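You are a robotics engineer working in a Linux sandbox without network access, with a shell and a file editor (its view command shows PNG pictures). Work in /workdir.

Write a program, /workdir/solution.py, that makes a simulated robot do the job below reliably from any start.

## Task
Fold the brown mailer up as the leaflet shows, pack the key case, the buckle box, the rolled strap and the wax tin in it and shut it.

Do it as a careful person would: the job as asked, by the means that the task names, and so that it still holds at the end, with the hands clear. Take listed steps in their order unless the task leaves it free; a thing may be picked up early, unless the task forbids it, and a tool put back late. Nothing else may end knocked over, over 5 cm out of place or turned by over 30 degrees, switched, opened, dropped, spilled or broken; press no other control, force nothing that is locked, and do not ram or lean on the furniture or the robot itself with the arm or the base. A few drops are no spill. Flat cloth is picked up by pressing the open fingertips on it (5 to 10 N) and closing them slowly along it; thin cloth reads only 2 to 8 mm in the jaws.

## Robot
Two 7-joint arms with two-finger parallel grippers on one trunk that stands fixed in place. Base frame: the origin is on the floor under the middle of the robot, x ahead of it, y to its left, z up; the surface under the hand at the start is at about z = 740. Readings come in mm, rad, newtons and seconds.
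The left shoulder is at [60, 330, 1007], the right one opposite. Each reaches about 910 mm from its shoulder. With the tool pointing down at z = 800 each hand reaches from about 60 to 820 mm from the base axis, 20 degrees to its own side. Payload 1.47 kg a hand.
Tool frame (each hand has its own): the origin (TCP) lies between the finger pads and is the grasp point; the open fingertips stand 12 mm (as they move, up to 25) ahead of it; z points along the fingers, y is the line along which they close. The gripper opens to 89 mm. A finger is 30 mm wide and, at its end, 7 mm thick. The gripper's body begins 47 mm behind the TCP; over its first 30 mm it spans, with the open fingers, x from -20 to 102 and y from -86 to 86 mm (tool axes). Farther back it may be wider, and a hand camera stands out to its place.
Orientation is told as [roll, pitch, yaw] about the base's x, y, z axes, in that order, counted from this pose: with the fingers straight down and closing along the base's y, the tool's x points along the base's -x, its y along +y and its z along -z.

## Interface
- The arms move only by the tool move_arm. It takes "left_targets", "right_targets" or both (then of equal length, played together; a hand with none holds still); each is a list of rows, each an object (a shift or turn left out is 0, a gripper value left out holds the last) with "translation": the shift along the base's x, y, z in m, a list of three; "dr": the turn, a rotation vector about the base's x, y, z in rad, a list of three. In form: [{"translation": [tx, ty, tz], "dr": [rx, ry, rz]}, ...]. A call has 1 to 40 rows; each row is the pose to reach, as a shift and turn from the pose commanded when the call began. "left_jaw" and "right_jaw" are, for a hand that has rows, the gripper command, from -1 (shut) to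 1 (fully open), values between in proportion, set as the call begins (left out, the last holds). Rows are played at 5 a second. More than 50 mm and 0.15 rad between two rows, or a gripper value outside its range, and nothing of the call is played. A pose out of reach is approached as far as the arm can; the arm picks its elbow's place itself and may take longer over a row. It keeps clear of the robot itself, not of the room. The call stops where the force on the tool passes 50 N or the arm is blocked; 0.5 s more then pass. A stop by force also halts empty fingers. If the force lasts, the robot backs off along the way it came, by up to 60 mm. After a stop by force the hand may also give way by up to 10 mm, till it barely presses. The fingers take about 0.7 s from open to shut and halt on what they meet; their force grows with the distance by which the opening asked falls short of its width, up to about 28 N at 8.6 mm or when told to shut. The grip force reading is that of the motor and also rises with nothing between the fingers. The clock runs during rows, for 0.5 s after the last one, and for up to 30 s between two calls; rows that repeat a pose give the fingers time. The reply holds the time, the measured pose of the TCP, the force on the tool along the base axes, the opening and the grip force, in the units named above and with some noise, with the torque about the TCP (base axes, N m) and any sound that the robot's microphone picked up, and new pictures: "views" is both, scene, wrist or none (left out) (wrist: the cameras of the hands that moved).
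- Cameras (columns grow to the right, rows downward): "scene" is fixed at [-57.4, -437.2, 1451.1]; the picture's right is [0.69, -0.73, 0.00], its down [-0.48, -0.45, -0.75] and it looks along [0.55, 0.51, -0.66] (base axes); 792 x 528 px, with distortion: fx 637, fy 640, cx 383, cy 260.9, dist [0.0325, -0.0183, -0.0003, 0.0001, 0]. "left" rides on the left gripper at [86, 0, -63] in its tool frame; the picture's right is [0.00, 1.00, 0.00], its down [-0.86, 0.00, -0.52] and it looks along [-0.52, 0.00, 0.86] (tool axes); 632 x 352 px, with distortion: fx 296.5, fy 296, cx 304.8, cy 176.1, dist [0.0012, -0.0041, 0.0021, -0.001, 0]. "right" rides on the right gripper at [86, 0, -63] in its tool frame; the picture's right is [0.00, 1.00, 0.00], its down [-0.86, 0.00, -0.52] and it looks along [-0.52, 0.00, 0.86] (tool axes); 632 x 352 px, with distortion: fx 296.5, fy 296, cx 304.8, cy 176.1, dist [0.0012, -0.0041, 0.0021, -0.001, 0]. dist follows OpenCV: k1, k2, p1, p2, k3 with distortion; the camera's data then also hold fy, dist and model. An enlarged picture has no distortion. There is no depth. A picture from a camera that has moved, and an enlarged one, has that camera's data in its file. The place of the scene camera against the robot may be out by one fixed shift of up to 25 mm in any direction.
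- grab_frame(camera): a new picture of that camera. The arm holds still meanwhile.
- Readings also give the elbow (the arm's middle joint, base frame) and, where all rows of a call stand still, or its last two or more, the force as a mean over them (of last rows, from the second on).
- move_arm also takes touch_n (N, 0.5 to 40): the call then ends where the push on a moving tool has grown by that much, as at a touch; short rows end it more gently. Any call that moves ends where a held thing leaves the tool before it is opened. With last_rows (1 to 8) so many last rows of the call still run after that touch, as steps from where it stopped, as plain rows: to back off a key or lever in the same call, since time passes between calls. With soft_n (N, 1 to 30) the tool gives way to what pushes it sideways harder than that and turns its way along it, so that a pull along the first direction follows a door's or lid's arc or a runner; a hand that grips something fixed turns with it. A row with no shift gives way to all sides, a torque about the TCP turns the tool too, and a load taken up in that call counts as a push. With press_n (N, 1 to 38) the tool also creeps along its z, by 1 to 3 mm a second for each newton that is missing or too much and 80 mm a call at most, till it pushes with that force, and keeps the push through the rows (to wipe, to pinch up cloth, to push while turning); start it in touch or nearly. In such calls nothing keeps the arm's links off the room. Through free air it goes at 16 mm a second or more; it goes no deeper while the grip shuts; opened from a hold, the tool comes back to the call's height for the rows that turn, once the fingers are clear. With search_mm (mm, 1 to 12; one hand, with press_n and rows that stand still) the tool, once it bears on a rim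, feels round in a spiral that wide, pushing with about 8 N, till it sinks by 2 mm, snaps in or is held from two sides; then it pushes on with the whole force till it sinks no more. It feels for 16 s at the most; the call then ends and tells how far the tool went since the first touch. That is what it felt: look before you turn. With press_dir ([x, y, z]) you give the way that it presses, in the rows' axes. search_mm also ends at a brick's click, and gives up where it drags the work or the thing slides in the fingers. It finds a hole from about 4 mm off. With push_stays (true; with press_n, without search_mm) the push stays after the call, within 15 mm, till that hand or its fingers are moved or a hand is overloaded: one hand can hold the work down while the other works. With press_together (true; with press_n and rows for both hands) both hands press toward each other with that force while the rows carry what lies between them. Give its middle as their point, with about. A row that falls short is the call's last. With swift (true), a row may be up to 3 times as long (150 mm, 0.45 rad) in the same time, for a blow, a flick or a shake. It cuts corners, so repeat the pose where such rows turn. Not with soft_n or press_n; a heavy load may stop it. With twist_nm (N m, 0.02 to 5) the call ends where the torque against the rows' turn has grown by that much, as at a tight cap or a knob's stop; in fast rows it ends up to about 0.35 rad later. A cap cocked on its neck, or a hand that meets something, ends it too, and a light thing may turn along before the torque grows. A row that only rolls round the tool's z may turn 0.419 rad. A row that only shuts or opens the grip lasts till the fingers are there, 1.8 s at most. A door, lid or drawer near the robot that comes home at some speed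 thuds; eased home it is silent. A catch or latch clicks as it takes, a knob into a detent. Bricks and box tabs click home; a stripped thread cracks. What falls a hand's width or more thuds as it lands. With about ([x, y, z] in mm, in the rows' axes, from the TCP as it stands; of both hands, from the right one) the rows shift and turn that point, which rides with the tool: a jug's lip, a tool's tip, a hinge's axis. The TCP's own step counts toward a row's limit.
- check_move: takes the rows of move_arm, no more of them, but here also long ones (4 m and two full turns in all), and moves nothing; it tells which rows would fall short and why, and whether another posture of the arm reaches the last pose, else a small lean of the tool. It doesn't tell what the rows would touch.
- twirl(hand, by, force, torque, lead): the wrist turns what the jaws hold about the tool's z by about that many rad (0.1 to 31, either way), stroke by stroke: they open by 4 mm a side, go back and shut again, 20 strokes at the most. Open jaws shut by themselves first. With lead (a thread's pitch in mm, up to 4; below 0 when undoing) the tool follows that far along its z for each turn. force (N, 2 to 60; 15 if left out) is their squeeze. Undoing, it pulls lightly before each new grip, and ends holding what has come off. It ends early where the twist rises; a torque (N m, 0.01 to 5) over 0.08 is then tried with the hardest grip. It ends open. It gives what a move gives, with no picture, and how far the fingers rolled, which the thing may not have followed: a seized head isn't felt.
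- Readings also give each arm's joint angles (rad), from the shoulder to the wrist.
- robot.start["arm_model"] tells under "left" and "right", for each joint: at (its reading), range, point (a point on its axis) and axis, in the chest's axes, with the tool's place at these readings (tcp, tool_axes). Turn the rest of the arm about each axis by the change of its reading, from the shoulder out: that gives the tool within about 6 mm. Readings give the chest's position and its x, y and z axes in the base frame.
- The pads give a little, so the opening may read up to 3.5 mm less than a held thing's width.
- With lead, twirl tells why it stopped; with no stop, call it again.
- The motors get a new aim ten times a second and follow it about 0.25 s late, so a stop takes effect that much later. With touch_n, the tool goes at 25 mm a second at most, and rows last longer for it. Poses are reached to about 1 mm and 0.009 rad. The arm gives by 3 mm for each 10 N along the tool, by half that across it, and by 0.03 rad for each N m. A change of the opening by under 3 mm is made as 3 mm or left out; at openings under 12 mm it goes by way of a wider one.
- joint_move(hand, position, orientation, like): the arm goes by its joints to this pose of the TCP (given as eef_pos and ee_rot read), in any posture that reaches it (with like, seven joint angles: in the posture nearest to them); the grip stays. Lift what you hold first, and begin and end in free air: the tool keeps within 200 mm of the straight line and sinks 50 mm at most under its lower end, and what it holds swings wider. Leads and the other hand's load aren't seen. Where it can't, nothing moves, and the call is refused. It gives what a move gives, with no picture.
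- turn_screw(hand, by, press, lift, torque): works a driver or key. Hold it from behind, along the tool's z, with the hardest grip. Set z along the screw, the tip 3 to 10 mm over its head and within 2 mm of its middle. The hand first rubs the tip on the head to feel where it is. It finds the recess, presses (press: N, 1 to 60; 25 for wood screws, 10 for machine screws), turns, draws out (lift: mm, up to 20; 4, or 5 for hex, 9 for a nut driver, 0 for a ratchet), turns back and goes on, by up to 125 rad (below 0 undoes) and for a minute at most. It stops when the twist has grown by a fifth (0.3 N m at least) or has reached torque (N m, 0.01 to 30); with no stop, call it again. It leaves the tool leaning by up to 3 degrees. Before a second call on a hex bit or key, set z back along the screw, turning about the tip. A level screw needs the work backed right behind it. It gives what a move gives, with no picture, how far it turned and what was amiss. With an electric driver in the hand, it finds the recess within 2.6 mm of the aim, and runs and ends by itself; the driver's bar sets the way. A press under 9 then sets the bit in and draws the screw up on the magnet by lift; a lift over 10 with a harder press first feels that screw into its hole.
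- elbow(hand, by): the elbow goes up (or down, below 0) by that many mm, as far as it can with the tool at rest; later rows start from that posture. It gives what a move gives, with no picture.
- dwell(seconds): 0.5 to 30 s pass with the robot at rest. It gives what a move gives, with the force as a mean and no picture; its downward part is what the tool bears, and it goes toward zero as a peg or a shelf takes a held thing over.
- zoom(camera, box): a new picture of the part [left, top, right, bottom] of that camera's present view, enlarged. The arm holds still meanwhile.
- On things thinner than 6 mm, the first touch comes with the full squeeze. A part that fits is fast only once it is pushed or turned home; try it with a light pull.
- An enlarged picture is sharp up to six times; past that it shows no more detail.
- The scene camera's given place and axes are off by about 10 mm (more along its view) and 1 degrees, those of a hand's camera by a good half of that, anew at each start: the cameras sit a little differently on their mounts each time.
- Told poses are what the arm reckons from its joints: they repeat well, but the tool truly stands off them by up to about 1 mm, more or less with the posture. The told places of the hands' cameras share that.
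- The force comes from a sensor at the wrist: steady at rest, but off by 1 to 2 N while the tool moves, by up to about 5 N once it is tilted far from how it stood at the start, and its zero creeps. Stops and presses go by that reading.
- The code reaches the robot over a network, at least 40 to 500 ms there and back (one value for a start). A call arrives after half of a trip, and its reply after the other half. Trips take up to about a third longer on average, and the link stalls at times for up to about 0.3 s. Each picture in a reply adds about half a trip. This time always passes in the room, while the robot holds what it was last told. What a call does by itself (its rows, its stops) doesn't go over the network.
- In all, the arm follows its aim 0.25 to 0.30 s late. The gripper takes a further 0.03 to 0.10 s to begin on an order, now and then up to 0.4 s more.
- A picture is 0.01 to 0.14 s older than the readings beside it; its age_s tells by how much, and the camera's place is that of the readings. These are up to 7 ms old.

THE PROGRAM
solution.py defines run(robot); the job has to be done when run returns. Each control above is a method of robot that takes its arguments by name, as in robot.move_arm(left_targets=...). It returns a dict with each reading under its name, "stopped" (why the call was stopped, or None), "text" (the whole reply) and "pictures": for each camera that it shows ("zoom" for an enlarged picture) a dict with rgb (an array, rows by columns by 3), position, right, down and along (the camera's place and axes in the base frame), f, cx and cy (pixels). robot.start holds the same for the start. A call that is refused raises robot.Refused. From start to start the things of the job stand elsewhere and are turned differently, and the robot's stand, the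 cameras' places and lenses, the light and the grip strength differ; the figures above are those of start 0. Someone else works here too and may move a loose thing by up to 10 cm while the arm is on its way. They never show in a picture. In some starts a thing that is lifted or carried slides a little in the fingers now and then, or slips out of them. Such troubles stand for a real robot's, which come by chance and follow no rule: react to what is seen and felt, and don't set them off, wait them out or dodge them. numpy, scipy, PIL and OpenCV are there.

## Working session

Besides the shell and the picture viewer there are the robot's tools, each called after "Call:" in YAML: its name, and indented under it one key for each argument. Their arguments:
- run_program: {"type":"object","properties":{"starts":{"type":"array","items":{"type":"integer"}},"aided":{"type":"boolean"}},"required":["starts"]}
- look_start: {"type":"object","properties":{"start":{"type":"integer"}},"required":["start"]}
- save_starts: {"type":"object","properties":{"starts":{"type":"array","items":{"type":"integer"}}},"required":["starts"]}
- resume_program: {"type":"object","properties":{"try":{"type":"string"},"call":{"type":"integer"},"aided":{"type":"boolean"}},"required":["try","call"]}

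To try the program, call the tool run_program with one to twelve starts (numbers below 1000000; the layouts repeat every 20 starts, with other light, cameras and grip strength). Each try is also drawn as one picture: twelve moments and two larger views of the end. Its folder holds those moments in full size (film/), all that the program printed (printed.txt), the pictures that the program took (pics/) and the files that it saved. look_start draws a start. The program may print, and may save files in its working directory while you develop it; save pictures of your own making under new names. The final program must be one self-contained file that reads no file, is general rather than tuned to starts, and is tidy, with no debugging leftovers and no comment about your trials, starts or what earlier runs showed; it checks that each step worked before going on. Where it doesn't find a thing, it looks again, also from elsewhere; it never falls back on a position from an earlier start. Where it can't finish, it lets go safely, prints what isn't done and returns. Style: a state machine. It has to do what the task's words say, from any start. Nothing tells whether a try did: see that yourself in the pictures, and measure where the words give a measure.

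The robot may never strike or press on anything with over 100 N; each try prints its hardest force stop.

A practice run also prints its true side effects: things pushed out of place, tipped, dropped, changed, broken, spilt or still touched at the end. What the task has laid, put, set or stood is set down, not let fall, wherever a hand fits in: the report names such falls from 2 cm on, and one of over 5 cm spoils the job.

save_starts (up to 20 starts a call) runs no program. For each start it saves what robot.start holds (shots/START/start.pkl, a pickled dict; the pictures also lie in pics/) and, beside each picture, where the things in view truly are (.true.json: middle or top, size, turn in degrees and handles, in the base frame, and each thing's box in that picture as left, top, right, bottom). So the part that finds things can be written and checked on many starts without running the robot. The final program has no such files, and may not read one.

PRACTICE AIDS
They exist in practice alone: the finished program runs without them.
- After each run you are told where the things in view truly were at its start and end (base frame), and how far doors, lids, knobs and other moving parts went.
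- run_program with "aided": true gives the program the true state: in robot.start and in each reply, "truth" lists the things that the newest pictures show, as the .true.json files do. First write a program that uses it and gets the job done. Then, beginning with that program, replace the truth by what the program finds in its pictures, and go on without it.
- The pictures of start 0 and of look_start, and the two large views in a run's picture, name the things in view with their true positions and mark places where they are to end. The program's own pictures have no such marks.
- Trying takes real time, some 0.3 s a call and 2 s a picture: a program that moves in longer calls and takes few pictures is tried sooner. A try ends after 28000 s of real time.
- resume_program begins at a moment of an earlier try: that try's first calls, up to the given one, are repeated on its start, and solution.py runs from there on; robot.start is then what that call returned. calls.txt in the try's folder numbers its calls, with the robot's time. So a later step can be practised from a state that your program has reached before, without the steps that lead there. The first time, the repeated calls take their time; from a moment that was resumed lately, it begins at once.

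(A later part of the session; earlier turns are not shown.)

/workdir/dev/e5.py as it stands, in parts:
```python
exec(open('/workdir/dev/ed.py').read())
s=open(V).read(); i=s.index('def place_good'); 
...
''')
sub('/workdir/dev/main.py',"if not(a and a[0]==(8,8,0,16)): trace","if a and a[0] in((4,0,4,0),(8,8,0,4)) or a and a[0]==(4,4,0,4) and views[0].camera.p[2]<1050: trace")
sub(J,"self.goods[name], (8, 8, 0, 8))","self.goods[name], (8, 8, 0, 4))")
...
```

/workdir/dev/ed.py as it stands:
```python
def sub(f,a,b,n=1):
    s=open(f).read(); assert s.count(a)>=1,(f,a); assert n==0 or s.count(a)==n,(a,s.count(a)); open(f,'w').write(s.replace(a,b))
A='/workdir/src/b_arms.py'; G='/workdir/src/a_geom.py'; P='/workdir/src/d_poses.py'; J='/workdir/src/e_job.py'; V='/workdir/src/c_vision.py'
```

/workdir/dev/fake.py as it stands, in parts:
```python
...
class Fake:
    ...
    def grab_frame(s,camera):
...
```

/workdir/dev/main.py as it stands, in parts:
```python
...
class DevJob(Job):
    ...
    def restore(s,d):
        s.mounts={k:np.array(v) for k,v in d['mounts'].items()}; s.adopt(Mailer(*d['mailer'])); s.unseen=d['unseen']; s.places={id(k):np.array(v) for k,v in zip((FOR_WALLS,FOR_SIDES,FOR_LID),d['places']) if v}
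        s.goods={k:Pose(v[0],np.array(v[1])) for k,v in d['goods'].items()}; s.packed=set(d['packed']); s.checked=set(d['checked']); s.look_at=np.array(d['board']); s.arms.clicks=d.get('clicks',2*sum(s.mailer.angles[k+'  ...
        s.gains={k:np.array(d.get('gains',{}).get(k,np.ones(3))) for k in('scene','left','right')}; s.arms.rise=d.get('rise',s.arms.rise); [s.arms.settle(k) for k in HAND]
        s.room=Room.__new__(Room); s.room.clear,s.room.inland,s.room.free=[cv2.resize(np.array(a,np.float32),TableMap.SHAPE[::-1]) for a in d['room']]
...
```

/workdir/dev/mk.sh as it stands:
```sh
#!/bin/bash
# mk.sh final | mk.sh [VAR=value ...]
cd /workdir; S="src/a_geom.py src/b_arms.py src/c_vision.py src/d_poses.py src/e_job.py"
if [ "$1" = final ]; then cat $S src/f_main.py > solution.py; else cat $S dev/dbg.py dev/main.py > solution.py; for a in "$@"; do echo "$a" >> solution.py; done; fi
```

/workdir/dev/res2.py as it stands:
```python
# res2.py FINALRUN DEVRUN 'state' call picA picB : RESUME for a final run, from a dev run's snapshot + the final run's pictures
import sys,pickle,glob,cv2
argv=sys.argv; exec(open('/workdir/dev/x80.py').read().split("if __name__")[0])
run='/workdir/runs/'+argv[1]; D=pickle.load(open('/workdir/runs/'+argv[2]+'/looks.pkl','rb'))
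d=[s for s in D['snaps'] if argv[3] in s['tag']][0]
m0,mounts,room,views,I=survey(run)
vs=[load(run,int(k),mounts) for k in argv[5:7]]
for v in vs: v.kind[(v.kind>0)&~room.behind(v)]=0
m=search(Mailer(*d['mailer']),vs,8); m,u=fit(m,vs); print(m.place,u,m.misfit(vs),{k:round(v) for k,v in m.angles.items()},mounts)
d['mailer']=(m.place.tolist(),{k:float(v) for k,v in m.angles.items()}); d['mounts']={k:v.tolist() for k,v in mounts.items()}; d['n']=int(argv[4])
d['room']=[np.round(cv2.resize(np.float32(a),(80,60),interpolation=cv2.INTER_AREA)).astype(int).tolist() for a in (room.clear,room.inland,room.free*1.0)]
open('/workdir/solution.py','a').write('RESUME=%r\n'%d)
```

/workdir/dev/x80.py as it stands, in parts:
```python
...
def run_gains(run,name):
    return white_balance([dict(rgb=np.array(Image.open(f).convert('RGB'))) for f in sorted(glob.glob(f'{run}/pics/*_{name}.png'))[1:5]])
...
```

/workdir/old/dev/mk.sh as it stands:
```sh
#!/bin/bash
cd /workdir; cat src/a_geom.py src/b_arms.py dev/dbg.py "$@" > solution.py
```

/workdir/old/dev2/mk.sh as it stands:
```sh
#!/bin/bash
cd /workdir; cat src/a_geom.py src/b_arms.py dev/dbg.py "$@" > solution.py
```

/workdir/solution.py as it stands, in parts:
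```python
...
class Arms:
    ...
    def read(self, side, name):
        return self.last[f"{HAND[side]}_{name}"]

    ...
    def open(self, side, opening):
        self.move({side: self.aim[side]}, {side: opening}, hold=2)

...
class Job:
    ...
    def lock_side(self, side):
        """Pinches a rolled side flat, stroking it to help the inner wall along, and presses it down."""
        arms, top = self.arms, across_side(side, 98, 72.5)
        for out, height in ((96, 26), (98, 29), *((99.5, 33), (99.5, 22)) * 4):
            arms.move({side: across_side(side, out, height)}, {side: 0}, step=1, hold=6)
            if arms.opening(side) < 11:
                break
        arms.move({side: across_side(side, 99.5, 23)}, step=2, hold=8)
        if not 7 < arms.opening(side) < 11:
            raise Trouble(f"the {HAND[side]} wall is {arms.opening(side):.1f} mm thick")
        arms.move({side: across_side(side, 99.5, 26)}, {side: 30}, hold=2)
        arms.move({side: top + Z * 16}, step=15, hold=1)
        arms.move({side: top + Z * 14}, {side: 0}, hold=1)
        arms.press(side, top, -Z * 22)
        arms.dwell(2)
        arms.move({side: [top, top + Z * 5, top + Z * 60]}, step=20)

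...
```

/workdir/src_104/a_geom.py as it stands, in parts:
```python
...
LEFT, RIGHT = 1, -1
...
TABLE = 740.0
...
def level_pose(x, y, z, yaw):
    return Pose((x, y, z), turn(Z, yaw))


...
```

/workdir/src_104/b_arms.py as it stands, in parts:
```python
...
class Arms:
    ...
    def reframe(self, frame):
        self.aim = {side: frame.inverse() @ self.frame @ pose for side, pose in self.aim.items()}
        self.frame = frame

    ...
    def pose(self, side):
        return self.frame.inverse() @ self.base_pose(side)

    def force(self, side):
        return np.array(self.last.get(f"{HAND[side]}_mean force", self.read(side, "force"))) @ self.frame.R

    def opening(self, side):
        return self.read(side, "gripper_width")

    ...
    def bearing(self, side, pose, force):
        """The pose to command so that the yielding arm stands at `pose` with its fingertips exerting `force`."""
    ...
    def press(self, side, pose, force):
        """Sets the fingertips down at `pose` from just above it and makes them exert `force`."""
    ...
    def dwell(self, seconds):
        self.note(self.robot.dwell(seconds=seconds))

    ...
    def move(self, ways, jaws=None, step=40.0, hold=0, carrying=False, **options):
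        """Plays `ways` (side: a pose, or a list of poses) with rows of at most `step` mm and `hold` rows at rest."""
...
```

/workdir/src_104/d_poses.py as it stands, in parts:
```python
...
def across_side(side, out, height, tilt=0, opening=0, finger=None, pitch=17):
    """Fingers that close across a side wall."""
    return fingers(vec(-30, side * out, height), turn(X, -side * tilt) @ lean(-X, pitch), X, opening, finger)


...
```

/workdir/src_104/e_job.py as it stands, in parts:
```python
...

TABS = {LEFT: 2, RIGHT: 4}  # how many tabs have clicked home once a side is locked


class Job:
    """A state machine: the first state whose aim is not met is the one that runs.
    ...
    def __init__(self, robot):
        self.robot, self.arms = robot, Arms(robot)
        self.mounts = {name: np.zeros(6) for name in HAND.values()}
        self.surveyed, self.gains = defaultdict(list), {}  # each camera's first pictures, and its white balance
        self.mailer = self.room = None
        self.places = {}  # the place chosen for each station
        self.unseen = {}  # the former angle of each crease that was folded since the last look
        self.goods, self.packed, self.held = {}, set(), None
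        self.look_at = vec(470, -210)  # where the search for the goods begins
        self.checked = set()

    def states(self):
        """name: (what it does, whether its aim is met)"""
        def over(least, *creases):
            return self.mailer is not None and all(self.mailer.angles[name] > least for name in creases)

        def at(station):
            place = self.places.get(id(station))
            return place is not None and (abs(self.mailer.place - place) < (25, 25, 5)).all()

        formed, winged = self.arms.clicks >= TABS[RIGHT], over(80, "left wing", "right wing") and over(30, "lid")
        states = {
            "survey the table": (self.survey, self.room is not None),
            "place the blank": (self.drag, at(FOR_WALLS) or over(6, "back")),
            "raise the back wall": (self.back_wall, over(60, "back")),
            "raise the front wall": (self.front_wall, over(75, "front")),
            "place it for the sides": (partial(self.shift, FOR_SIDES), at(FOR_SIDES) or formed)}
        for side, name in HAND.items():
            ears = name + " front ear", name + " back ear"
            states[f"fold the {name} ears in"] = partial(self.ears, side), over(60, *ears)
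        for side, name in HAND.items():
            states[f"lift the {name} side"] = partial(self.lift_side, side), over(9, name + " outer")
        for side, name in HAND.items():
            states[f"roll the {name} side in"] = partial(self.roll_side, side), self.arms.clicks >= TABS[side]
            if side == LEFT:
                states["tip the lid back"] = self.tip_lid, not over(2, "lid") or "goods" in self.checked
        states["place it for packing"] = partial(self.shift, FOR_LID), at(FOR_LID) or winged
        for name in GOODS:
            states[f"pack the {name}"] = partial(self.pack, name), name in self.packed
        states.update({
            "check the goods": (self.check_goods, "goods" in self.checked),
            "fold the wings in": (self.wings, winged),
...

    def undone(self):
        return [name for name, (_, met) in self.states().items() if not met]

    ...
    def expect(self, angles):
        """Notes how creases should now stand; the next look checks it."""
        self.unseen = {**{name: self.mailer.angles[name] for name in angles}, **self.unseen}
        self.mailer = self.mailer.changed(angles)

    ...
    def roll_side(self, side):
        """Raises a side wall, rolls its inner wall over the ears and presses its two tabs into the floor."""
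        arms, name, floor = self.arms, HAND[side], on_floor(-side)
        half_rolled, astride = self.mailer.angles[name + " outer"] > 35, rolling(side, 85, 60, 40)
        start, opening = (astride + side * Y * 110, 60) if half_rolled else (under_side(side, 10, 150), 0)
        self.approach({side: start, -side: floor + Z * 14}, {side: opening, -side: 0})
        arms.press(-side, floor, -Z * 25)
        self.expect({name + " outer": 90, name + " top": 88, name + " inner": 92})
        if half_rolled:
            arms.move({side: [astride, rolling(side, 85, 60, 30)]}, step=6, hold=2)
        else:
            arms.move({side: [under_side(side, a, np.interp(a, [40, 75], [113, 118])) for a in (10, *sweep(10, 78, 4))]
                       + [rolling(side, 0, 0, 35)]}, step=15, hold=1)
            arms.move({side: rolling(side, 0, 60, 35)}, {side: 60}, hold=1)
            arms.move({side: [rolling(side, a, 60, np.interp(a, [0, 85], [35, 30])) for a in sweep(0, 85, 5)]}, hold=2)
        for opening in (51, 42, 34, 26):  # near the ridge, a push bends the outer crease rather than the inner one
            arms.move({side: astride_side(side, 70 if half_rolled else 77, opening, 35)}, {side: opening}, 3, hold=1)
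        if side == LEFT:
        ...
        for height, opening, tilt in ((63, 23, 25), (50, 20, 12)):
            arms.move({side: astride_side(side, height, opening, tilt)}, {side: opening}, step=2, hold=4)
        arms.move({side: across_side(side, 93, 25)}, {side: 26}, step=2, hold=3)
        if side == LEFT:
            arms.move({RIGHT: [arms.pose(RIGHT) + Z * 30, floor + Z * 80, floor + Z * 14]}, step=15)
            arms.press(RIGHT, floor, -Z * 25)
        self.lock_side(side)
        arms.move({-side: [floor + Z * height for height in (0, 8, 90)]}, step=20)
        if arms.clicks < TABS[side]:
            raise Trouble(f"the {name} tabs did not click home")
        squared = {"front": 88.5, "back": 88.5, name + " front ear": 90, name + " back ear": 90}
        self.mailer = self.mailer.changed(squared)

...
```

```bash
cd /workdir; cat > dev/p_lock.py <<'E'

np.set_printoptions(precision=1, suppress=True, linewidth=200)
def run(robot):
    job=Job(robot); arms=job.arms
    F=level_pose(468.3,212.4,TABLE,18.69)+Z*0.0; arms.reframe(F)
    print('left',arms.pose(LEFT).p,'for',across_side(LEFT,96,26).p)
    r=robot.grab_frame(camera='left'); arms.dwell(.5)
    def show(tag):
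        D={t['name'][13:]:t for t in arms.last.get('truth',[]) if t['name'].startswith('brown mailer')}
        print(tag,'F',arms.force(LEFT),'p',arms.pose(LEFT).p,'w',arms.opening(LEFT),{k:round(t['now'],1) for k,t in D.items() if 'now' in t and ('back w' in k or 'left in' in k or 'left wall' in k)},arms.clicks,arms.last['stopped'] and arms.last['stopped'][:30])
    show('start')
    arms.aim[LEFT]=arms.bearing(LEFT,arms.aim[LEFT],-arms.force(LEFT)); print('aim',arms.aim[LEFT].p)
    off=arms.aim[LEFT].p-across_side(LEFT,96,26).p; arms.aim[LEFT]=across_side(LEFT,96,26)
    experiment(job,arms,show)
E
cat > dev/p_e1.py <<'E'
def experiment(job,arms,show):
    side=LEFT
    for h in (23,21,19,17,15):
        arms.move({side: across_side(side, 99.5, h)}, step=2, hold=4); show(h)
        if arms.clicks>=2: break
    arms.move({side: across_side(side, 99.5, 26)}, {side: 30}, hold=2); show('open')
    top=across_side(side, 98, 72.5)
    arms.move({side: top + Z * 16}, step=15, hold=1)
    arms.move({side: top + Z * 14}, {side: 0}, hold=1)
    arms.press(side, top, -Z * 22); show('press')
E
cat src/a_geom.py src/b_arms.py src/c_vision.py src/d_poses.py src/e_job.py dev/p_lock.py dev/p_e1.py > solution.py; for r in runs/100_* ; do awk '/== roll the/{p=1} /== (tip the lid|place it)/{p=0} p' $r/trace.txt | grep -B7 click | grep -E "w(9|10|11|12|2[0-9]) |click" | cut -c1-120; echo; done
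```

```text
293 t582 L[1 0 -0]w27 R[-2 -1 19]w0 (469,210,-0) 17/0 
294 t584 L[1 -0 -1]w27 R[-0 1 25]w0 (469,210,-0) 17/0 
295 t586 L[-0 2 1]w20 R[-0 1 25]w0 (469,210,-0) 17/0 back=84 LT=82 LI=85
296 t589 L[0 4 -4]w10 R[-1 -0 26]w0 (469,209,0) 17/0 LT=70 LI=110
297 t592 L[-7 6 12]w10 R[-0 -0 25]w0 (469,209,-0) 17/0 LT=75 LI=105
302 t599 L[-1 -1 15]w0 R[-0 -0 25]w0 (469,209,-0) 17/0 back=87 LT=81 LI=98 heard: click, click
352 t688 L[0 0 27]w0 R[0 2 1]w21 (469,209,-0) 17/0 RT=89 RI=75
353 t691 L[0 0 27]w0 R[-2 -2 -1]w10 (469,209,-0) 18/0 RT=69 RI=110
354 t694 L[1 0 26]w0 R[-7 -4 9]w10 (470,209,-0) 18/0 RT=72 RI=108
359 t701 L[2 0 26]w0 R[-3 -0 17]w0 (470,209,-0) 18/0 RT=82 RI=98 heard: click, click

333 t659 L[2 -0 -1]w26 R[0 0 25]w0 (474,240,-0) 19/0 
334 t661 L[-1 2 4]w20 R[0 0 25]w0 (474,240,-0) 19/0 back=84 LT=85 LI=81
335 t664 L[1 4 -3]w10 R[-1 -1 25]w0 (474,240,-0) 19/0 LT=70 LI=110
336 t667 L[-11 6 21]w10 R[0 -0 24]w0 (474,240,-0) 19/0 LT=72 LI=108
341 t675 L[0 -1 14]w0 R[-0 -0 25]w0 (474,240,-0) 19/0 back=87 front=88 LT=81 LI=99 heard: click, click
390 t766 L[-0 1 24]w0 R[0 0 2]w26 (474,240,-0) 19/0 RI=60
392 t771 L[-0 1 24]w0 R[-0 -3 -2]w10 (474,239,0) 19/0 RT=70 RI=110
393 t774 L[0 1 24]w0 R[-4 -5 7]w10 (474,240,-0) 19/0 
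398 t782 L[1 0 23]w0 R[-1 -0 16]w0 (474,240,-0) 19/0 RT=82 RI=98 heard: click, click

329 t715 L[1 -0 -0]w26 R[-2 -0 20]w0 (474,213,-0) 18/0 
330 t716 L[1 -0 -0]w26 R[-1 -0 27]w0 (474,213,-0) 18/0 
331 t720 L[-1 1 1]w20 R[-1 -0 27]w0 (474,213,-0) 18/0 back=84 LT=84 LI=82
332 t722 L[-0 4 -4]w10 R[-1 -0 27]w0 (474,212,-0) 18/0 LT=71 LI=109
333 t726 L[-8 5 15]w10 R[-1 -0 26]w0 (474,212,-0) 18/0 LT=78 LI=102
338 t734 L[-2 -0 17]w0 R[-1 -0 26]w0 (474,212,-0) 18/0 back=88 front=88 LT=85 LI=95 heard: click, click
389 t837 L[-4 2 26]w0 R[-0 2 3]w26 (475,212,-0) 18/0 RI=59
390 t841 L[-3 2 26]w0 R[1 2 1]w22 (475,212,0) 18/0 RT=91 RI=73
392 t846 L[-3 3 27]w0 R[1 -1 -3]w9 (475,212,2) 18/1 RI=108
393 t850 L[-2 2 26]w0 R[-5 -5 9]w10 (475,212,-0) 18/0 
398 t858 L[-2 2 26]w0 R[1 4 14]w0 (475,212,-0) 18/0 RT=82 RI=97 heard: click, click

297 t593 L[0 2 2]w20 R[-0 -1 25]w0 (470,212,-0) 18/0 back=84 LI=84 LT=82
298 t596 L[2 5 -3]w10 R[-1 -1 26]w0 (470,211,-0) 18/0 LI=110 LT=70
299 t599 L[-7 6 15]w10 R[-0 -1 25]w0 (470,211,-0) 18/0 LI=104 LT=77
304 t606 L[-1 1 18]w0 R[-0 -1 25]w0 (470,211,-0) 18/0 back=87 front=88 LI=97 LT=82 heard: click, click
354 t694 L[-2 2 28]w0 R[-1 -0 7]w21 (470,211,-0) 18/0 RI=39
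355 t698 L[-2 1 29]w0 R[-0 1 1]w26 (470,211,-0) 18/0 RI=62
356 t700 L[-2 1 29]w0 R[-1 -4 4]w10 (470,211,-0) 18/0 RT=70 RI=110
357 t703 L[-2 1 28]w0 R[-2 -1 7]w10 (470,211,-0) 18/0 
362 t710 L[-1 1 28]w0 R[-1 -0 15]w0 (470,211,-0) 18/0 RT=81 RI=98 heard: click, click
```

Call:
resume_program:
  try: "109_start184"
  call: 335
  aided: true

```text
start 184: the program ran to its end; ended at 749 s after 13 calls; force stops 0; side effects: mailer is still touched; mailer left roll is still touched; picture: runs/114_start184/film.png
truly, at the start (base frame, mm): brown mailer middle [400.0, 254.0, 741.0], turned -88.0 degrees; key case middle [279.0, -162.0, 758.0], turned 13.0 degrees; brown mailer inside top [404.0, 254.0, 743.0], turned -88.0 degrees; buckle box middle [298.0, -252.0, 759.0], turned 13.0 degrees; rolled strap middle [392.0, -230.0, 759.0], turned 13.0 degrees; wax tin middle [377.0, -139.0, 758.0], turned 13.0 degrees; brown mailer back wall middle [496.0, 257.0, 741.0], turned to -0.0 degrees (shut 90.0, open 0.0); brown mailer right back ear middle [499.0, 129.0, 741.0], turned to 0.0 degrees (shut 90.0, open 0.0); brown mailer right lid wing middle [595.0, 145.0, 741.0], turned to 0.0 degrees (shut 90.0, open 0.0); brown mailer lid middle [590.0, 260.0, 741.0], turned to 0.0 degrees (shut 90.0, open 0.0); brown mailer right outer wall middle [405.0, 119.0, 741.0], turned to 0.0 degrees (shut 90.0, open 0.0); spares board middle [333.0, -203.0, 744.0], turned 13.0 degrees; brown mailer right wall top middle [406.0, 84.0, 741.0], turned to 0.0 degrees (shut 90.0, open 0.0); brown mailer right inner wall middle [407.0, 50.0, 741.0], turned to 0.0 degrees (shut 90.0, open 0.0); brown mailer left back ear middle [490.0, 386.0, 741.0], turned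 to 0.0 degrees (shut 90.0, open 0.0); brown mailer tuck flap middle [680.0, 263.0, 741.0], turned to -0.0 degrees (shut 90.0, open 0.0)
truly, at the end (base frame, mm): brown mailer middle [470.0, 213.0, 741.0], turned -71.0 degrees; key case middle [279.0, -162.0, 758.0], turned 13.0 degrees; brown mailer inside top [474.0, 215.0, 743.0], turned -71.0 degrees; buckle box middle [298.0, -252.0, 759.0], turned 13.0 degrees; rolled strap middle [392.0, -230.0, 759.0], turned 13.0 degrees; wax tin middle [377.0, -139.0, 758.0], turned 13.0 degrees; brown mailer left wall top middle [438.0, 308.0, 805.0], turned to 82.6 degrees (shut 90.0, open 0.0); brown mailer right front ear middle [469.0, 102.0, 773.0], turned to 79.6 degrees (shut 90.0, open 0.0); brown mailer right back ear middle [540.0, 125.0, 773.0], turned to 77.1 degrees (shut 90.0, open 0.0); brown mailer left inner wall middle [439.0, 305.0, 774.0], turned to 96.7 degrees (shut 90.0, open 0.0); brown mailer left outer wall middle [437.0, 311.0, 773.0], turned to 89.9 degrees (shut 90.0, open 0.0); brown mailer right outer wall middle [513.0, 87.0, 751.0], turned to 17.1 degrees (shut 90.0, open 0.0); brown mailer front wall middle [409.0, 193.0, 773.0], turned to 87.9 degrees (shut 90.0, open 0.0); brown mailer back wall middle [532.0, 234.0, 773.0], turned to 87.6 degrees (shut 90.0, open 0.0); brown mailer left back ear middle [473.0, 320.0, 773.0], turned to 89.6 degrees (shut 90.0, open 0.0); brown mailer right wall top middle [524.0, 55.0, 761.0], turned to 0.7 degrees (shut 90.0, open 0.0)
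truly, parts that move: brown mailer back wall turns from 90 (shut) to 0 (open) degrees: -0 at the start, -0 to 87.6 on the way, 87.6 at the end; brown mailer right back ear turns from 90 (shut) to 0 (open) degrees: 0 at the start, 0 to 77.1 on the way, 77.1 at the end; brown mailer right lid wing turns from 90 (shut) to 0 (open) degrees: 0 at the start, 0 to 0 on the way, 0 at the end; brown mailer lid turns from 90 (shut) to 0 (open) degrees: 0 at the start, 0 to 0 on the way, 0 at the end; brown mailer right outer wall turns from 90 (shut) to 0 (open) degrees: 0 at the start, 0 to 17.1 on the way, 17.1 at the end; brown mailer right wall top turns from 90 (shut) to 0 (open) degrees: 0 at the start, 0 to 0.7 on the way, 0.7 at the end; brown mailer right inner wall turns from 90 (shut) to 0 (open) degrees: 0 at the start, 0 to 0.8 on the way, 0.8 at the end; brown mailer left back ear turns from 90 (shut) to 0 (open) degrees: 0 at the start, 0 to 89.6 on the way, 89.6 at the end
left [-38.2  99.7  49. ] for [-37.2  96.   49.5]
start F [-0.4  8.7  4.1] p [-38.2  99.7  49. ] w 9.2 {'left inner wall': 110.9, 'left wall top': 69.1, 'back wall': 83.4} 0 None
aim [-38.   95.4  48.2]
23 F [-4.   3.9 10.3] p [-38.1  99.8  48.9] w 9.2 {'left inner wall': 110.6, 'left wall top': 69.5, 'back wall': 83.4} 0 None
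21 F [-7.9  5.7 18.1] p [-37.3  99.6  47.5] w 9.2 {'left inner wall': 109.8, 'left wall top': 70.3, 'back wall': 83.5} 0 None
19 F [-7.6  7.8 22.7] p [-37.3  99.3  46.9] w 9.2 {'left inner wall': 108.7, 'left wall top': 71.3, 'back wall': 83.5} 0 None
17 F [-7.5  7.8 23.2] p [-36.4  99.4  44.9] w 9.2 {'left inner wall': 107.3, 'left wall top': 72.8, 'back wall': 83.6} 0 None
15 F [-6.7  6.9 23.5] p [-36.1  99.4  43.4] w 9.2 {'left inner wall': 105.4, 'left wall top': 74.8, 'back wall': 83.7} 0 None
open F [0.2 0.7 0.6] p [-37.4  99.1  49.9] w 29.7 {'left inner wall': 104.7, 'left wall top': 74.4, 'back wall': 83.7} 0 None
press F [ 1.2  0.1 22.9] p [-38.8  96.8  93.5] w 0.0 {'left wall top': 82.6, 'left inner wall': 96.7, 'back wall': 87.6} 2 None
```

```bash
cd /workdir; python3 - <<'E'
exec(open('/workdir/dev/ed.py').read())
sub(J,"arms.move({side: across_side(side, 99.5, 23)}, step=2, hold=8)","arms.move({side: across_side(side, 99.5, 16)}, step=2, hold=6)  # draws the tabs into their slots")
s=open('dev/res2.py').read()
s=s.replace("open('/workdir/solution.py','a')","d['gains']={k:run_gains(run,k).tolist() for k in('left','right')}\nif len(argv)>7: exec(argv[7])\nopen('/workdir/solution.py','a')")
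open('dev/res2.py','w').write(s)
E
dev/mk.sh LOST=True "STOP='tip the lid back'"; python3 dev/res2.py 109_start184 100_start135 'roll the left' 349 346 349 "A=d['mailer'][1]; d['unseen']={k:A[k] for k in('left outer','left top','left inner')}; A.update({'left outer':90.,'left top':88.,'left inner':92.}); d['rise']={1:1.0,-1:0.8}; d['places']=[d['places'][0],d['mailer'][0],None]"
```

```text
[468.5 210.7  18.5] 0.6261171065565262 0.0013781998799192183 {'floor': 0, 'front': 84, 'back': 70, 'lid': 0, 'tuck': 1, 'left front ear': 86, 'left back ear': 83, 'left wing': 1, 'left outer': 17, 'left top': 0, 'left inner': 0, 'right front ear': 84, 'right back ear': 79, 'right wing': 0, 'right outer': 21, 'right top': 0, 'right inner': 0} {'left': array([ -3.8,  -0.2, -10.5,   0.1,   0.2,  -0.1]), 'right': array([  3.2,   4.8, -15.7,   0. ,  -0. ,  -0.3])}
```

Call:
resume_program:
  try: "109_start184"
  call: 349
  aided: true

```text
start 184: the program ran to its end; ended at 977 s after 110 calls; force stops 0; side effects: none; picture: runs/115_start184/film.png
truly, at the start (base frame, mm): brown mailer middle [400.0, 254.0, 741.0], turned -88.0 degrees; key case middle [279.0, -162.0, 758.0], turned 13.0 degrees; brown mailer inside top [404.0, 254.0, 743.0], turned -88.0 degrees; buckle box middle [298.0, -252.0, 759.0], turned 13.0 degrees; rolled strap middle [392.0, -230.0, 759.0], turned 13.0 degrees; wax tin middle [377.0, -139.0, 758.0], turned 13.0 degrees; brown mailer back wall middle [496.0, 257.0, 741.0], turned to -0.0 degrees (shut 90.0, open 0.0); brown mailer right back ear middle [499.0, 129.0, 741.0], turned to 0.0 degrees (shut 90.0, open 0.0); brown mailer right lid wing middle [595.0, 145.0, 741.0], turned to 0.0 degrees (shut 90.0, open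 0.0); brown mailer lid middle [590.0, 260.0, 741.0], turned to 0.0 degrees (shut 90.0, open 0.0); brown mailer right outer wall middle [405.0, 119.0, 741.0], turned to 0.0 degrees (shut 90.0, open 0.0); spares board middle [333.0, -203.0, 744.0], turned 13.0 degrees; brown mailer right wall top middle [406.0, 84.0, 741.0], turned to 0.0 degrees (shut 90.0, open 0.0); brown mailer right inner wall middle [407.0, 50.0, 741.0], turned to 0.0 degrees (shut 90.0, open 0.0); brown mailer left back ear middle [490.0, 386.0, 741.0], turned to 0.0 degrees (shut 90.0, open 0.0); brown mailer tuck flap middle [680.0, 263.0, 741.0], turned to -0.0 degrees (shut 90.0, open 0.0)
truly, at the end (base frame, mm): brown mailer middle [500.0, 150.0, 741.0], turned -68.0 degrees; key case middle [279.0, -162.0, 758.0], turned 13.0 degrees; brown mailer inside top [504.0, 151.0, 743.0], turned -68.0 degrees; buckle box middle [298.0, -252.0, 759.0], turned 13.0 degrees; rolled strap middle [392.0, -230.0, 759.0], turned 13.0 degrees; wax tin middle [377.0, -139.0, 758.0], turned 13.0 degrees; brown mailer front wall middle [441.0, 126.0, 773.0], turned to 89.3 degrees (shut 90.0, open 0.0); brown mailer left wall top middle [463.0, 243.0, 805.0], turned to 80.6 degrees (shut 90.0, open 0.0); brown mailer left front ear middle [430.0, 229.0, 772.0], turned to 89.6 degrees (shut 90.0, open 0.0); brown mailer left inner wall middle [465.0, 239.0, 775.0], turned to 98.6 degrees (shut 90.0, open 0.0); brown mailer lid middle [561.0, 174.0, 867.0], turned to -0.1 degrees (shut 90.0, open 0.0); brown mailer left outer wall middle [462.0, 246.0, 773.0], turned to 89.6 degrees (shut 90.0, open 0.0); brown mailer left lid wing middle [518.0, 281.0, 868.0], turned to 0.9 degrees (shut 90.0, open 0.0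); brown mailer right wall top middle [538.0, 57.0, 804.0], turned to 90.6 degrees (shut 90.0, open 0.0); brown mailer back wall middle [560.0, 174.0, 773.0], turned to 89.3 degrees (shut 90.0, open 0.0); brown mailer right front ear middle [504.0, 43.0, 772.0], turned to 89.6 degrees (shut 90.0, open 0.0)
truly, parts that move: brown mailer back wall turns from 90 (shut) to 0 (open) degrees: -0 at the start, -0 to 89.3 on the way, 89.3 at the end; brown mailer right back ear turns from 90 (shut) to 0 (open) degrees: 0 at the start, 0 to 89.8 on the way, 89.6 at the end; brown mailer right lid wing turns from 90 (shut) to 0 (open) degrees: 0 at the start, 0 to 0 on the way, -0 at the end; brown mailer lid turns from 90 (shut) to 0 (open) degrees: 0 at the start, -0.1 to 0.2 on the way, -0.1 at the end; brown mailer right outer wall turns from 90 (shut) to 0 (open) degrees: 0 at the start, 0 to 90.4 on the way, 89.6 at the end; brown mailer right wall top turns from 90 (shut) to 0 (open) degrees: 0 at the start, 0 to 98.5 on the way, 90.6 at the end; brown mailer right inner wall turns from 90 (shut) to 0 (open) degrees: 0 at the start, 0 to 108.2 on the way, 88.8 at the end; brown mailer left back ear turns from 90 (shut) to 0 (open) degrees: 0 at the start, 0 to 90 on the way, 89.6 at the end
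end tip the lid back call 459 t 977 shorts [] rise {1: 1.0, -1: 0.8}
```

```bash
cd /workdir; cut -c1-200 $(ls -d runs/*_start184 | tail -1)/trace.txt
```

```text
349 t754 L[0 1 0]w0 R[0 0 -1]w0 (470,214,-0) 19/0 LT=46 LI=64 RFE=80 RO=17 RBE=77 LO=51
== recover at call 349 t754
353 t761 L[0 0 0]w0 R[0 -0 -1]w0 (470,214,-0) 19/0 LBE=81
356 t765 L[0 -0 0]w0 R[0 0 -1]w0 (470,214,-0) 19/0 LFE=84
   measure [469.6 212.2  18.8] misfit 0.002 3.6s err [-0.4 -1.8 -0.2] {'lid': (6, 0), 'LT': (20, 46), 'LI': (92, 64), 'RFE': (85, 80)}
== roll the left side in at call 358 t766
   look [469.6 212.2  18.8] misfit 0.002 0.5s err [-0.4 -1.8 -0.2] {'lid': (5, 0), 'LT': (20, 46), 'LI': (92, 64), 'RFE': (86, 80)}
365 t781 L[-1 -2 0]w0 R[0 -0 -1]w0 (470,214,-0) 19/0 
367 t785 L[-1 -2 0]w60 R[0 0 -1]w0 (470,214,-0) 19/0 front=86 back=76
   look [469.  213.9  18.7] misfit 0.001 0.6s err [-1.  -0.1 -0.3] {'LT': (20, 46), 'LI': (92, 64), 'RFE': (86, 80), 'RBE': (81, 77)}
372 t792 L[-1 -2 0]w60 R[-2 -2 21]w0 (470,214,-0) 19/0 
373 t793 L[-1 -2 0]w60 R[1 1 24]w0 (470,214,-0) 19/0 
374 t799 L[-0 0 -0]w60 R[0 1 24]w0 (470,214,-0) 19/0 LT=44 LI=60 LO=84 LBE=88 LFE=89
375 t801 L[-1 0 1]w51 R[0 1 25]w0 (470,214,-0) 19/0 
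376 t802 L[-0 -1 0]w42 R[1 1 24]w0 (470,214,-0) 19/0 
377 t803 L[-0 -1 0]w34 R[1 1 24]w0 (470,213,-0) 19/0 LO=86
378 t805 L[-0 -1 0]w26 R[1 1 24]w0 (470,213,-0) 19/0 LI=64
379 t807 L[-0 -2 1]w26 R[0 0 -1]w0 (470,213,-0) 19/0 
380 t809 L[-1 -2 1]w26 R[0 -0 -0]w0 (470,213,-0) 19/0 
381 t811 L[-1 -1 1]w26 R[1 -0 3]w0 (470,213,-0) 19/0 
382 t812 L[-0 -1 2]w26 R[0 -0 -1]w0 (470,213,-0) 19/0 front=88
383 t815 L[-1 -1 2]w26 R[0 0 -1]w0 (470,213,-0) 19/0 
384 t819 L[-1 -1 1]w26 R[0 0 3]w0 (470,212,0) 19/0 LT=46
385 t821 L[-0 -0 1]w22 R[0 -0 3]w0 (470,212,-0) 19/0 LT=58 LI=72
386 t823 L[0 -1 2]w20 R[-0 0 1]w0 (470,213,-0) 19/0 LT=60 LI=88 LO=87 STOP stopped in row 5 (left hand): the held thing left the tool; the commanded pose is now the 
387 t826 L[1 -2 2]w20 R[-0 1 4]w0 (470,214,-0) 19/0 LT=64 LI=93
388 t830 L[1 -0 1]w26 R[-1 0 4]w0 (470,214,0) 19/0 LT=68 LI=95
389 t833 L[1 0 0]w26 R[0 -0 -1]w0 (470,215,0) 19/0 back=84
391 t836 L[1 1 1]w26 R[-1 -1 20]w0 (470,215,-0) 19/0 
392 t838 L[1 1 1]w26 R[-1 -0 24]w0 (470,215,-0) 19/0 
393 t841 L[0 7 -0]w9 R[-1 -1 25]w0 (469,215,-0) 19/0 LI=111 LO=90
394 t844 L[-7 4 23]w10 R[1 -0 25]w0 (470,215,-0) 19/0 LT=72 LI=109
395 t846 L[0 1 1]w30 R[0 -1 25]w0 (470,215,-0) 19/0 
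396 t848 L[1 0 1]w30 R[0 -1 26]w0 (470,215,-0) 19/0 
397 t850 L[0 1 1]w0 R[0 -1 25]w0 (470,215,-0) 19/0 
399 t853 L[1 0 19]w0 R[1 -1 25]w0 (470,215,-0) 19/0 LT=80 LI=99 heard: click, click
400 t854 L[1 1 24]w0 R[1 -0 25]w0 (470,215,-0) 19/0 back=88
402 t858 L[1 0 1]w0 R[0 -1 25]w0 (470,215,-0) 19/0 
403 t861 L[1 1 0]w0 R[0 0 -1]w0 (470,215,-0) 19/0 
== roll the right side in at call 403 t861
   look [468.7 214.3  19.1] misfit 0.002 0.5s err [-1.3 -0.7  0.1] {'LT': (88, 80), 'LI': (92, 99), 'RFE': (87, 78), 'RBE': (82, 77)}
   look [469.  213.9  19.1] misfit 0.001 0.7s err [-1.  -1.1  0.1] {'LT': (88, 80), 'LI': (92, 99), 'RFE': (88, 78), 'RBE': (83, 77)}
418 t890 L[-2 -1 24]w0 R[0 0 -1]w0 (470,215,-0) 19/0 
419 t891 L[-1 -1 26]w0 R[0 0 -0]w0 (470,215,-0) 19/0 
420 t896 L[-1 0 27]w0 R[0 -1 -1]w0 (470,215,-0) 19/0 RI=6 RT=7 RFE=89
421 t898 L[-1 1 27]w0 R[-0 -1 -1]w60 (470,215,-0) 19/0 RI=5 RT=5
422 t902 L[-1 0 26]w0 R[1 0 1]w60 (470,215,-0) 19/0 RI=12 RT=65 RO=90
423 t904 L[-1 0 27]w0 R[-0 0 1]w52 (470,215,-0) 19/0 RI=11 RT=73 RO=85
424 t905 L[-1 0 26]w0 R[1 0 1]w42 (470,215,-0) 19/0 RI=9 RT=71
425 t907 L[-0 0 26]w0 R[1 0 2]w32 (470,215,-0) 19/0 
426 t909 L[-1 0 27]w0 R[0 -0 1]w26 (470,215,-0) 19/0 RI=6 RT=61 RO=90
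427 t912 L[-0 0 26]w0 R[-1 0 3]w24 (470,215,-0) 19/0 RI=7 RT=96 RO=88
428 t914 L[-0 0 26]w0 R[-1 1 8]w22 (470,214,-0) 19/0 RI=31 RT=98 STOP stopped in row 9 (right hand): the held thing left the tool; the commanded pose is now the
429 t916 L[-1 -0 27]w0 R[-1 -0 7]w21 (470,214,-0) 19/0 RI=38 RBE=89
430 t920 L[-1 0 27]w0 R[-0 2 -0]w26 (470,214,-0) 19/0 RI=61
431 t923 L[-1 -0 27]w0 R[0 3 -0]w22 (470,214,0) 19/0 RI=77 RT=88
432 t926 L[-1 0 27]w0 R[0 -0 -2]w9 (470,214,-0) 19/0 RI=108 RT=72
433 t929 L[-0 0 26]w0 R[-10 -6 17]w10 (470,214,-0) 19/0 RI=100 RT=80 heard: click, click
434 t931 L[-1 0 27]w0 R[0 -0 -1]w30 (470,214,-0) 19/0 
436 t934 L[-1 0 27]w0 R[0 -0 -1]w0 (470,214,-0) 19/0 
438 t937 L[-1 0 27]w0 R[0 0 16]w0 (470,214,-0) 19/0 RI=95 RT=84
439 t938 L[-1 0 26]w0 R[1 0 20]w0 (470,214,-0) 19/0 RI=89 RT=90
441 t943 L[-1 0 26]w0 R[1 0 -1]w0 (470,214,-0) 19/0 back=89
442 t946 L[-0 -1 0]w0 R[0 -0 -1]w0 (470,214,-0) 19/0 
== place it for packing at call 442 t946
   look [469.2 213.6  19.1] misfit 0.003 0.5s err [-0.8 -0.4  0.1] {'LT': (88, 81), 'LI': (92, 99)}
451 t962 L[0 -0 0]w0 R[0 -0 -1]w34 (470,214,-0) 19/0 
   look [468.9 213.8  19.2] misfit 0.001 1.0s err [-1.1 -0.2  0.2] {'LT': (88, 81), 'LI': (92, 99)}
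   goal [500. 150.  22.]
456 t971 L[0 -0 0]w0 R[0 -0 -1]w3 (469,213,0) 19/0 
457 t974 L[0 -0 0]w0 R[0 0 -0]w3 (501,150,0) 22/0 
458 t976 L[0 -0 0]w0 R[0 0 -1]w24 (500,150,-0) 22/0 
== tip the lid back at call 459 t977
```

```bash
cd /workdir; python3 - <<'E'
exec(open('/workdir/dev/ed.py').read())
sub(J,'''
TABS = {LEFT: 2, RIGHT: 4}  # how many tabs have clicked home once a side is locked

''','''
''')
sub(J,'''        self.goods, self.packed, self.held = {}, set(), None
''','''        self.clicks_due = {}  # for each side, the count of clicks by which both its tabs are home
        self.goods, self.packed, self.held = {}, set(), None
''')
sub(J,'''formed, winged = self.arms.clicks >= TABS[RIGHT], over(80''','''formed, winged = self.locked(RIGHT), over(80''')
sub(J,'''partial(self.roll_side, side), self.arms.clicks >= TABS[side]''','''partial(self.roll_side, side), self.locked(side)''')
sub(J,'''    def undone(self):
''','''    def locked(self, side):
        return self.arms.clicks >= self.clicks_due.get(side, np.inf)

    def undone(self):
''')
sub(J,'''        self.expect({name + " outer": 90, name + " top": 88, name + " inner": 92})
''','''        self.expect({name + " outer": 90, name + " top": 88, name + " inner": 92})
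        self.clicks_due.setdefault(side, arms.clicks + 2)
''')
sub(J,'''        if arms.clicks < TABS[side]:''','''        if not self.locked(side):''')
sub('/workdir/dev/main.py',"        s.gains={k:np.array(d.get","        s.clicks_due={k:v for k,v in((LEFT,2),(RIGHT,4)) if s.arms.clicks>=v}\n        s.gains={k:np.array(d.get")
E
grep -n TABS src/*.py; sed -n 1,12p src/e_job.py; sed -n 1,94p src/a_geom.py; sed -n 168,200p src/a_geom.py; dev/mk.sh; OMP_NUM_THREADS=1 timeout 500 python3 dev/fake.py 9 | tail -8; dev/mk.sh final; awk 'length>120' solution.py; cp solution.py cand_116.py; rm -rf src_116; cp -r src src_116
```

```text
# ---------------------------------------------------------------- the job


class Job:
    """A state machine: the first state whose aim is not met is the one that runs.

    Each state looks before it touches anything. If the mailer is not as the last state should have left it, or
    something does not feel right, the hands withdraw, the mailer is measured anew and the states take it from there.
    """

    TRIES = 5
"""Folds the brown mailer, packs the four goods in it and shuts it.

A model of the mailer's panels is fitted to the outlines that the hands' cameras see, and all moves are laid out in
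its frame. Creases are bent past their final angle, as the card springs back. `Job` holds the state machine.
"""
import re
from collections import Counter, defaultdict, namedtuple
from functools import cached_property, lru_cache, partial

import cv2
import numpy as np
from scipy.spatial.transform import Rotation

# ---------------------------------------------------------------- geometry
# Lengths are in mm and angles in degrees unless a name says otherwise.

X, Y, Z = np.eye(3)
LEFT, RIGHT = 1, -1
HAND = {LEFT: "left", RIGHT: "right"}
TOOL_DOWN = np.diag([-1.0, 1.0, -1.0])
TABLE = 740.0
SHOULDER = np.array([60.0, -330.0])  # the right one, from above


def vec(*values):
    return np.array(values, float)


def unit(v):
    return np.asarray(v, float) / np.linalg.norm(v)


def cos(degrees):
    return np.cos(np.radians(degrees))


def sin(degrees):
    return np.sin(np.radians(degrees))


def turn(axis, degrees):
    return cv2.Rodrigues(unit(axis) * np.radians(degrees))[0]


def lean(towards, degrees):
    """The vertical, leaned over towards a level direction."""
    return Z * cos(degrees) + unit(towards) * sin(degrees)


def sweep(first, last, step):
    """Evenly spaced values after `first`, up to and including `last`."""
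    return np.linspace(first, last, max(1, int(np.ceil(abs(last - first) / step))) + 1)[1:]


class Pose:
    """A rigid transform."""

    def __init__(self, p=(0, 0, 0), R=np.eye(3)):
        self.p, self.R = np.array(p, float), R

    def __matmul__(self, other):
        return Pose(self.p + self.R @ other.p, self.R @ other.R)

    def __call__(self, points):
        return np.asarray(points, float) @ self.R.T + self.p

    def __add__(self, shift):
        return Pose(self.p + shift, self.R)

    def __sub__(self, shift):
        return Pose(self.p - shift, self.R)

    def inverse(self):
        return Pose(-self.R.T @ self.p, self.R.T)

    def towards(self, other, part):
        R = Rotation.from_rotvec(part * Rotation.from_matrix(other.R @ self.R.T).as_rotvec()).as_matrix()
        return Pose(self.p + part * (other.p - self.p), R @ self.R)

    @property
    def yaw(self):
        return np.degrees(np.arctan2(self.R[1, 0], self.R[0, 0]))


def level_pose(x, y, z, yaw):
    return Pose((x, y, z), turn(Z, yaw))


def tip_reach(opening):
    """How far the fingertips stand ahead of the TCP."""
    return np.interp(opening, [0, 20, 30, 45, 60, 70, 80, 89], [24.6, 25.4, 25.1, 23.7, 21.2, 18.9, 15.8, 12.2])


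def finger_corners(opening):
# ---------------------------------------------------------------- the goods
# radius: of the corners; rims: (height, inset) of the rims of the coloured part; spot: where it is lowered into the box
# (x, y, yaw); end: where it is then slid to, clear of the tuck and where the open hand would not fit (x, y);
# grip: the fingertips' height.

BOARD = TABLE + 9
Good = namedtuple("Good", "length width radius rims spot end grip colour")
GOODS = {
    "key case": Good(75, 50, 8, ((3, 1.5), (12, 0), (19, 4)), (15, -26, 0), (15, -58), 4,
                     lambda v: ((v.red > 16) | (v.warmth > 60)) & (v.red < 34) & (v.yellow > 3) & (v.yellow < 20)),
    "buckle box": Good(60, 40, 2, ((4, 0), (20, 0)), (-15, 30, 0), (-15, 63), 4,
                       lambda v: (abs(v.red) < 3) & (abs(v.yellow - 1.5) < 4) & (v.light > 0.8)),
    "rolled strap": Good(52, 52, 26, ((1, 0), (20, 0)), (28, 14, -20), (28, 14), 4,
                         lambda v: (v.red > 25) & (v.yellow < 2)),
    "wax tin": Good(44, 44, 22, ((11, 1), (18, 1)), (-24, 5, 0), (-15, 5), 8,
                    lambda v: (v.yellow > 2) & ((v.yellow - v.red > 23) & (v.red < -12) | (v.red * v.light < -16)
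                                                | (v.red < -4) & (v.light > 1.65))),
}


def rims(good):
    """Points round the coloured part of a thing, in its own frame."""
    ring = np.array([(cos(a), sin(a), 0) for a in np.arange(7.5, 360, 15)])
    centres = np.sign(ring) * (vec(good.length, good.width, 0) / 2 - good.radius)
    return np.vstack([centres + ring * (good.radius - inset) + Z * height for height, inset in good.rims])


def footprint(good):
    """Closely spaced points round a thing's foot."""
    ring = rims(good._replace(rims=((0, 0),)))
    return np.vstack(np.linspace(ring, np.roll(ring, 1, axis=0), 8))
end check the box call 516 t 1040 shorts [] rise {1: 0.0, -1: 0.0}
left min [-1.1, -1.1, -0.5, 1.3, -0.7, -0.0, -1.8] max [0.7, 0.9, 1.3, 3.1, 1.6, 1.7, 2.3]
right min [-0.1, -0.5, -1.2, 1.0, -0.9, -0.4, -2.9] max [1.9, 1.0, 0.5, 2.8, 1.4, 1.8, 2.6]
```

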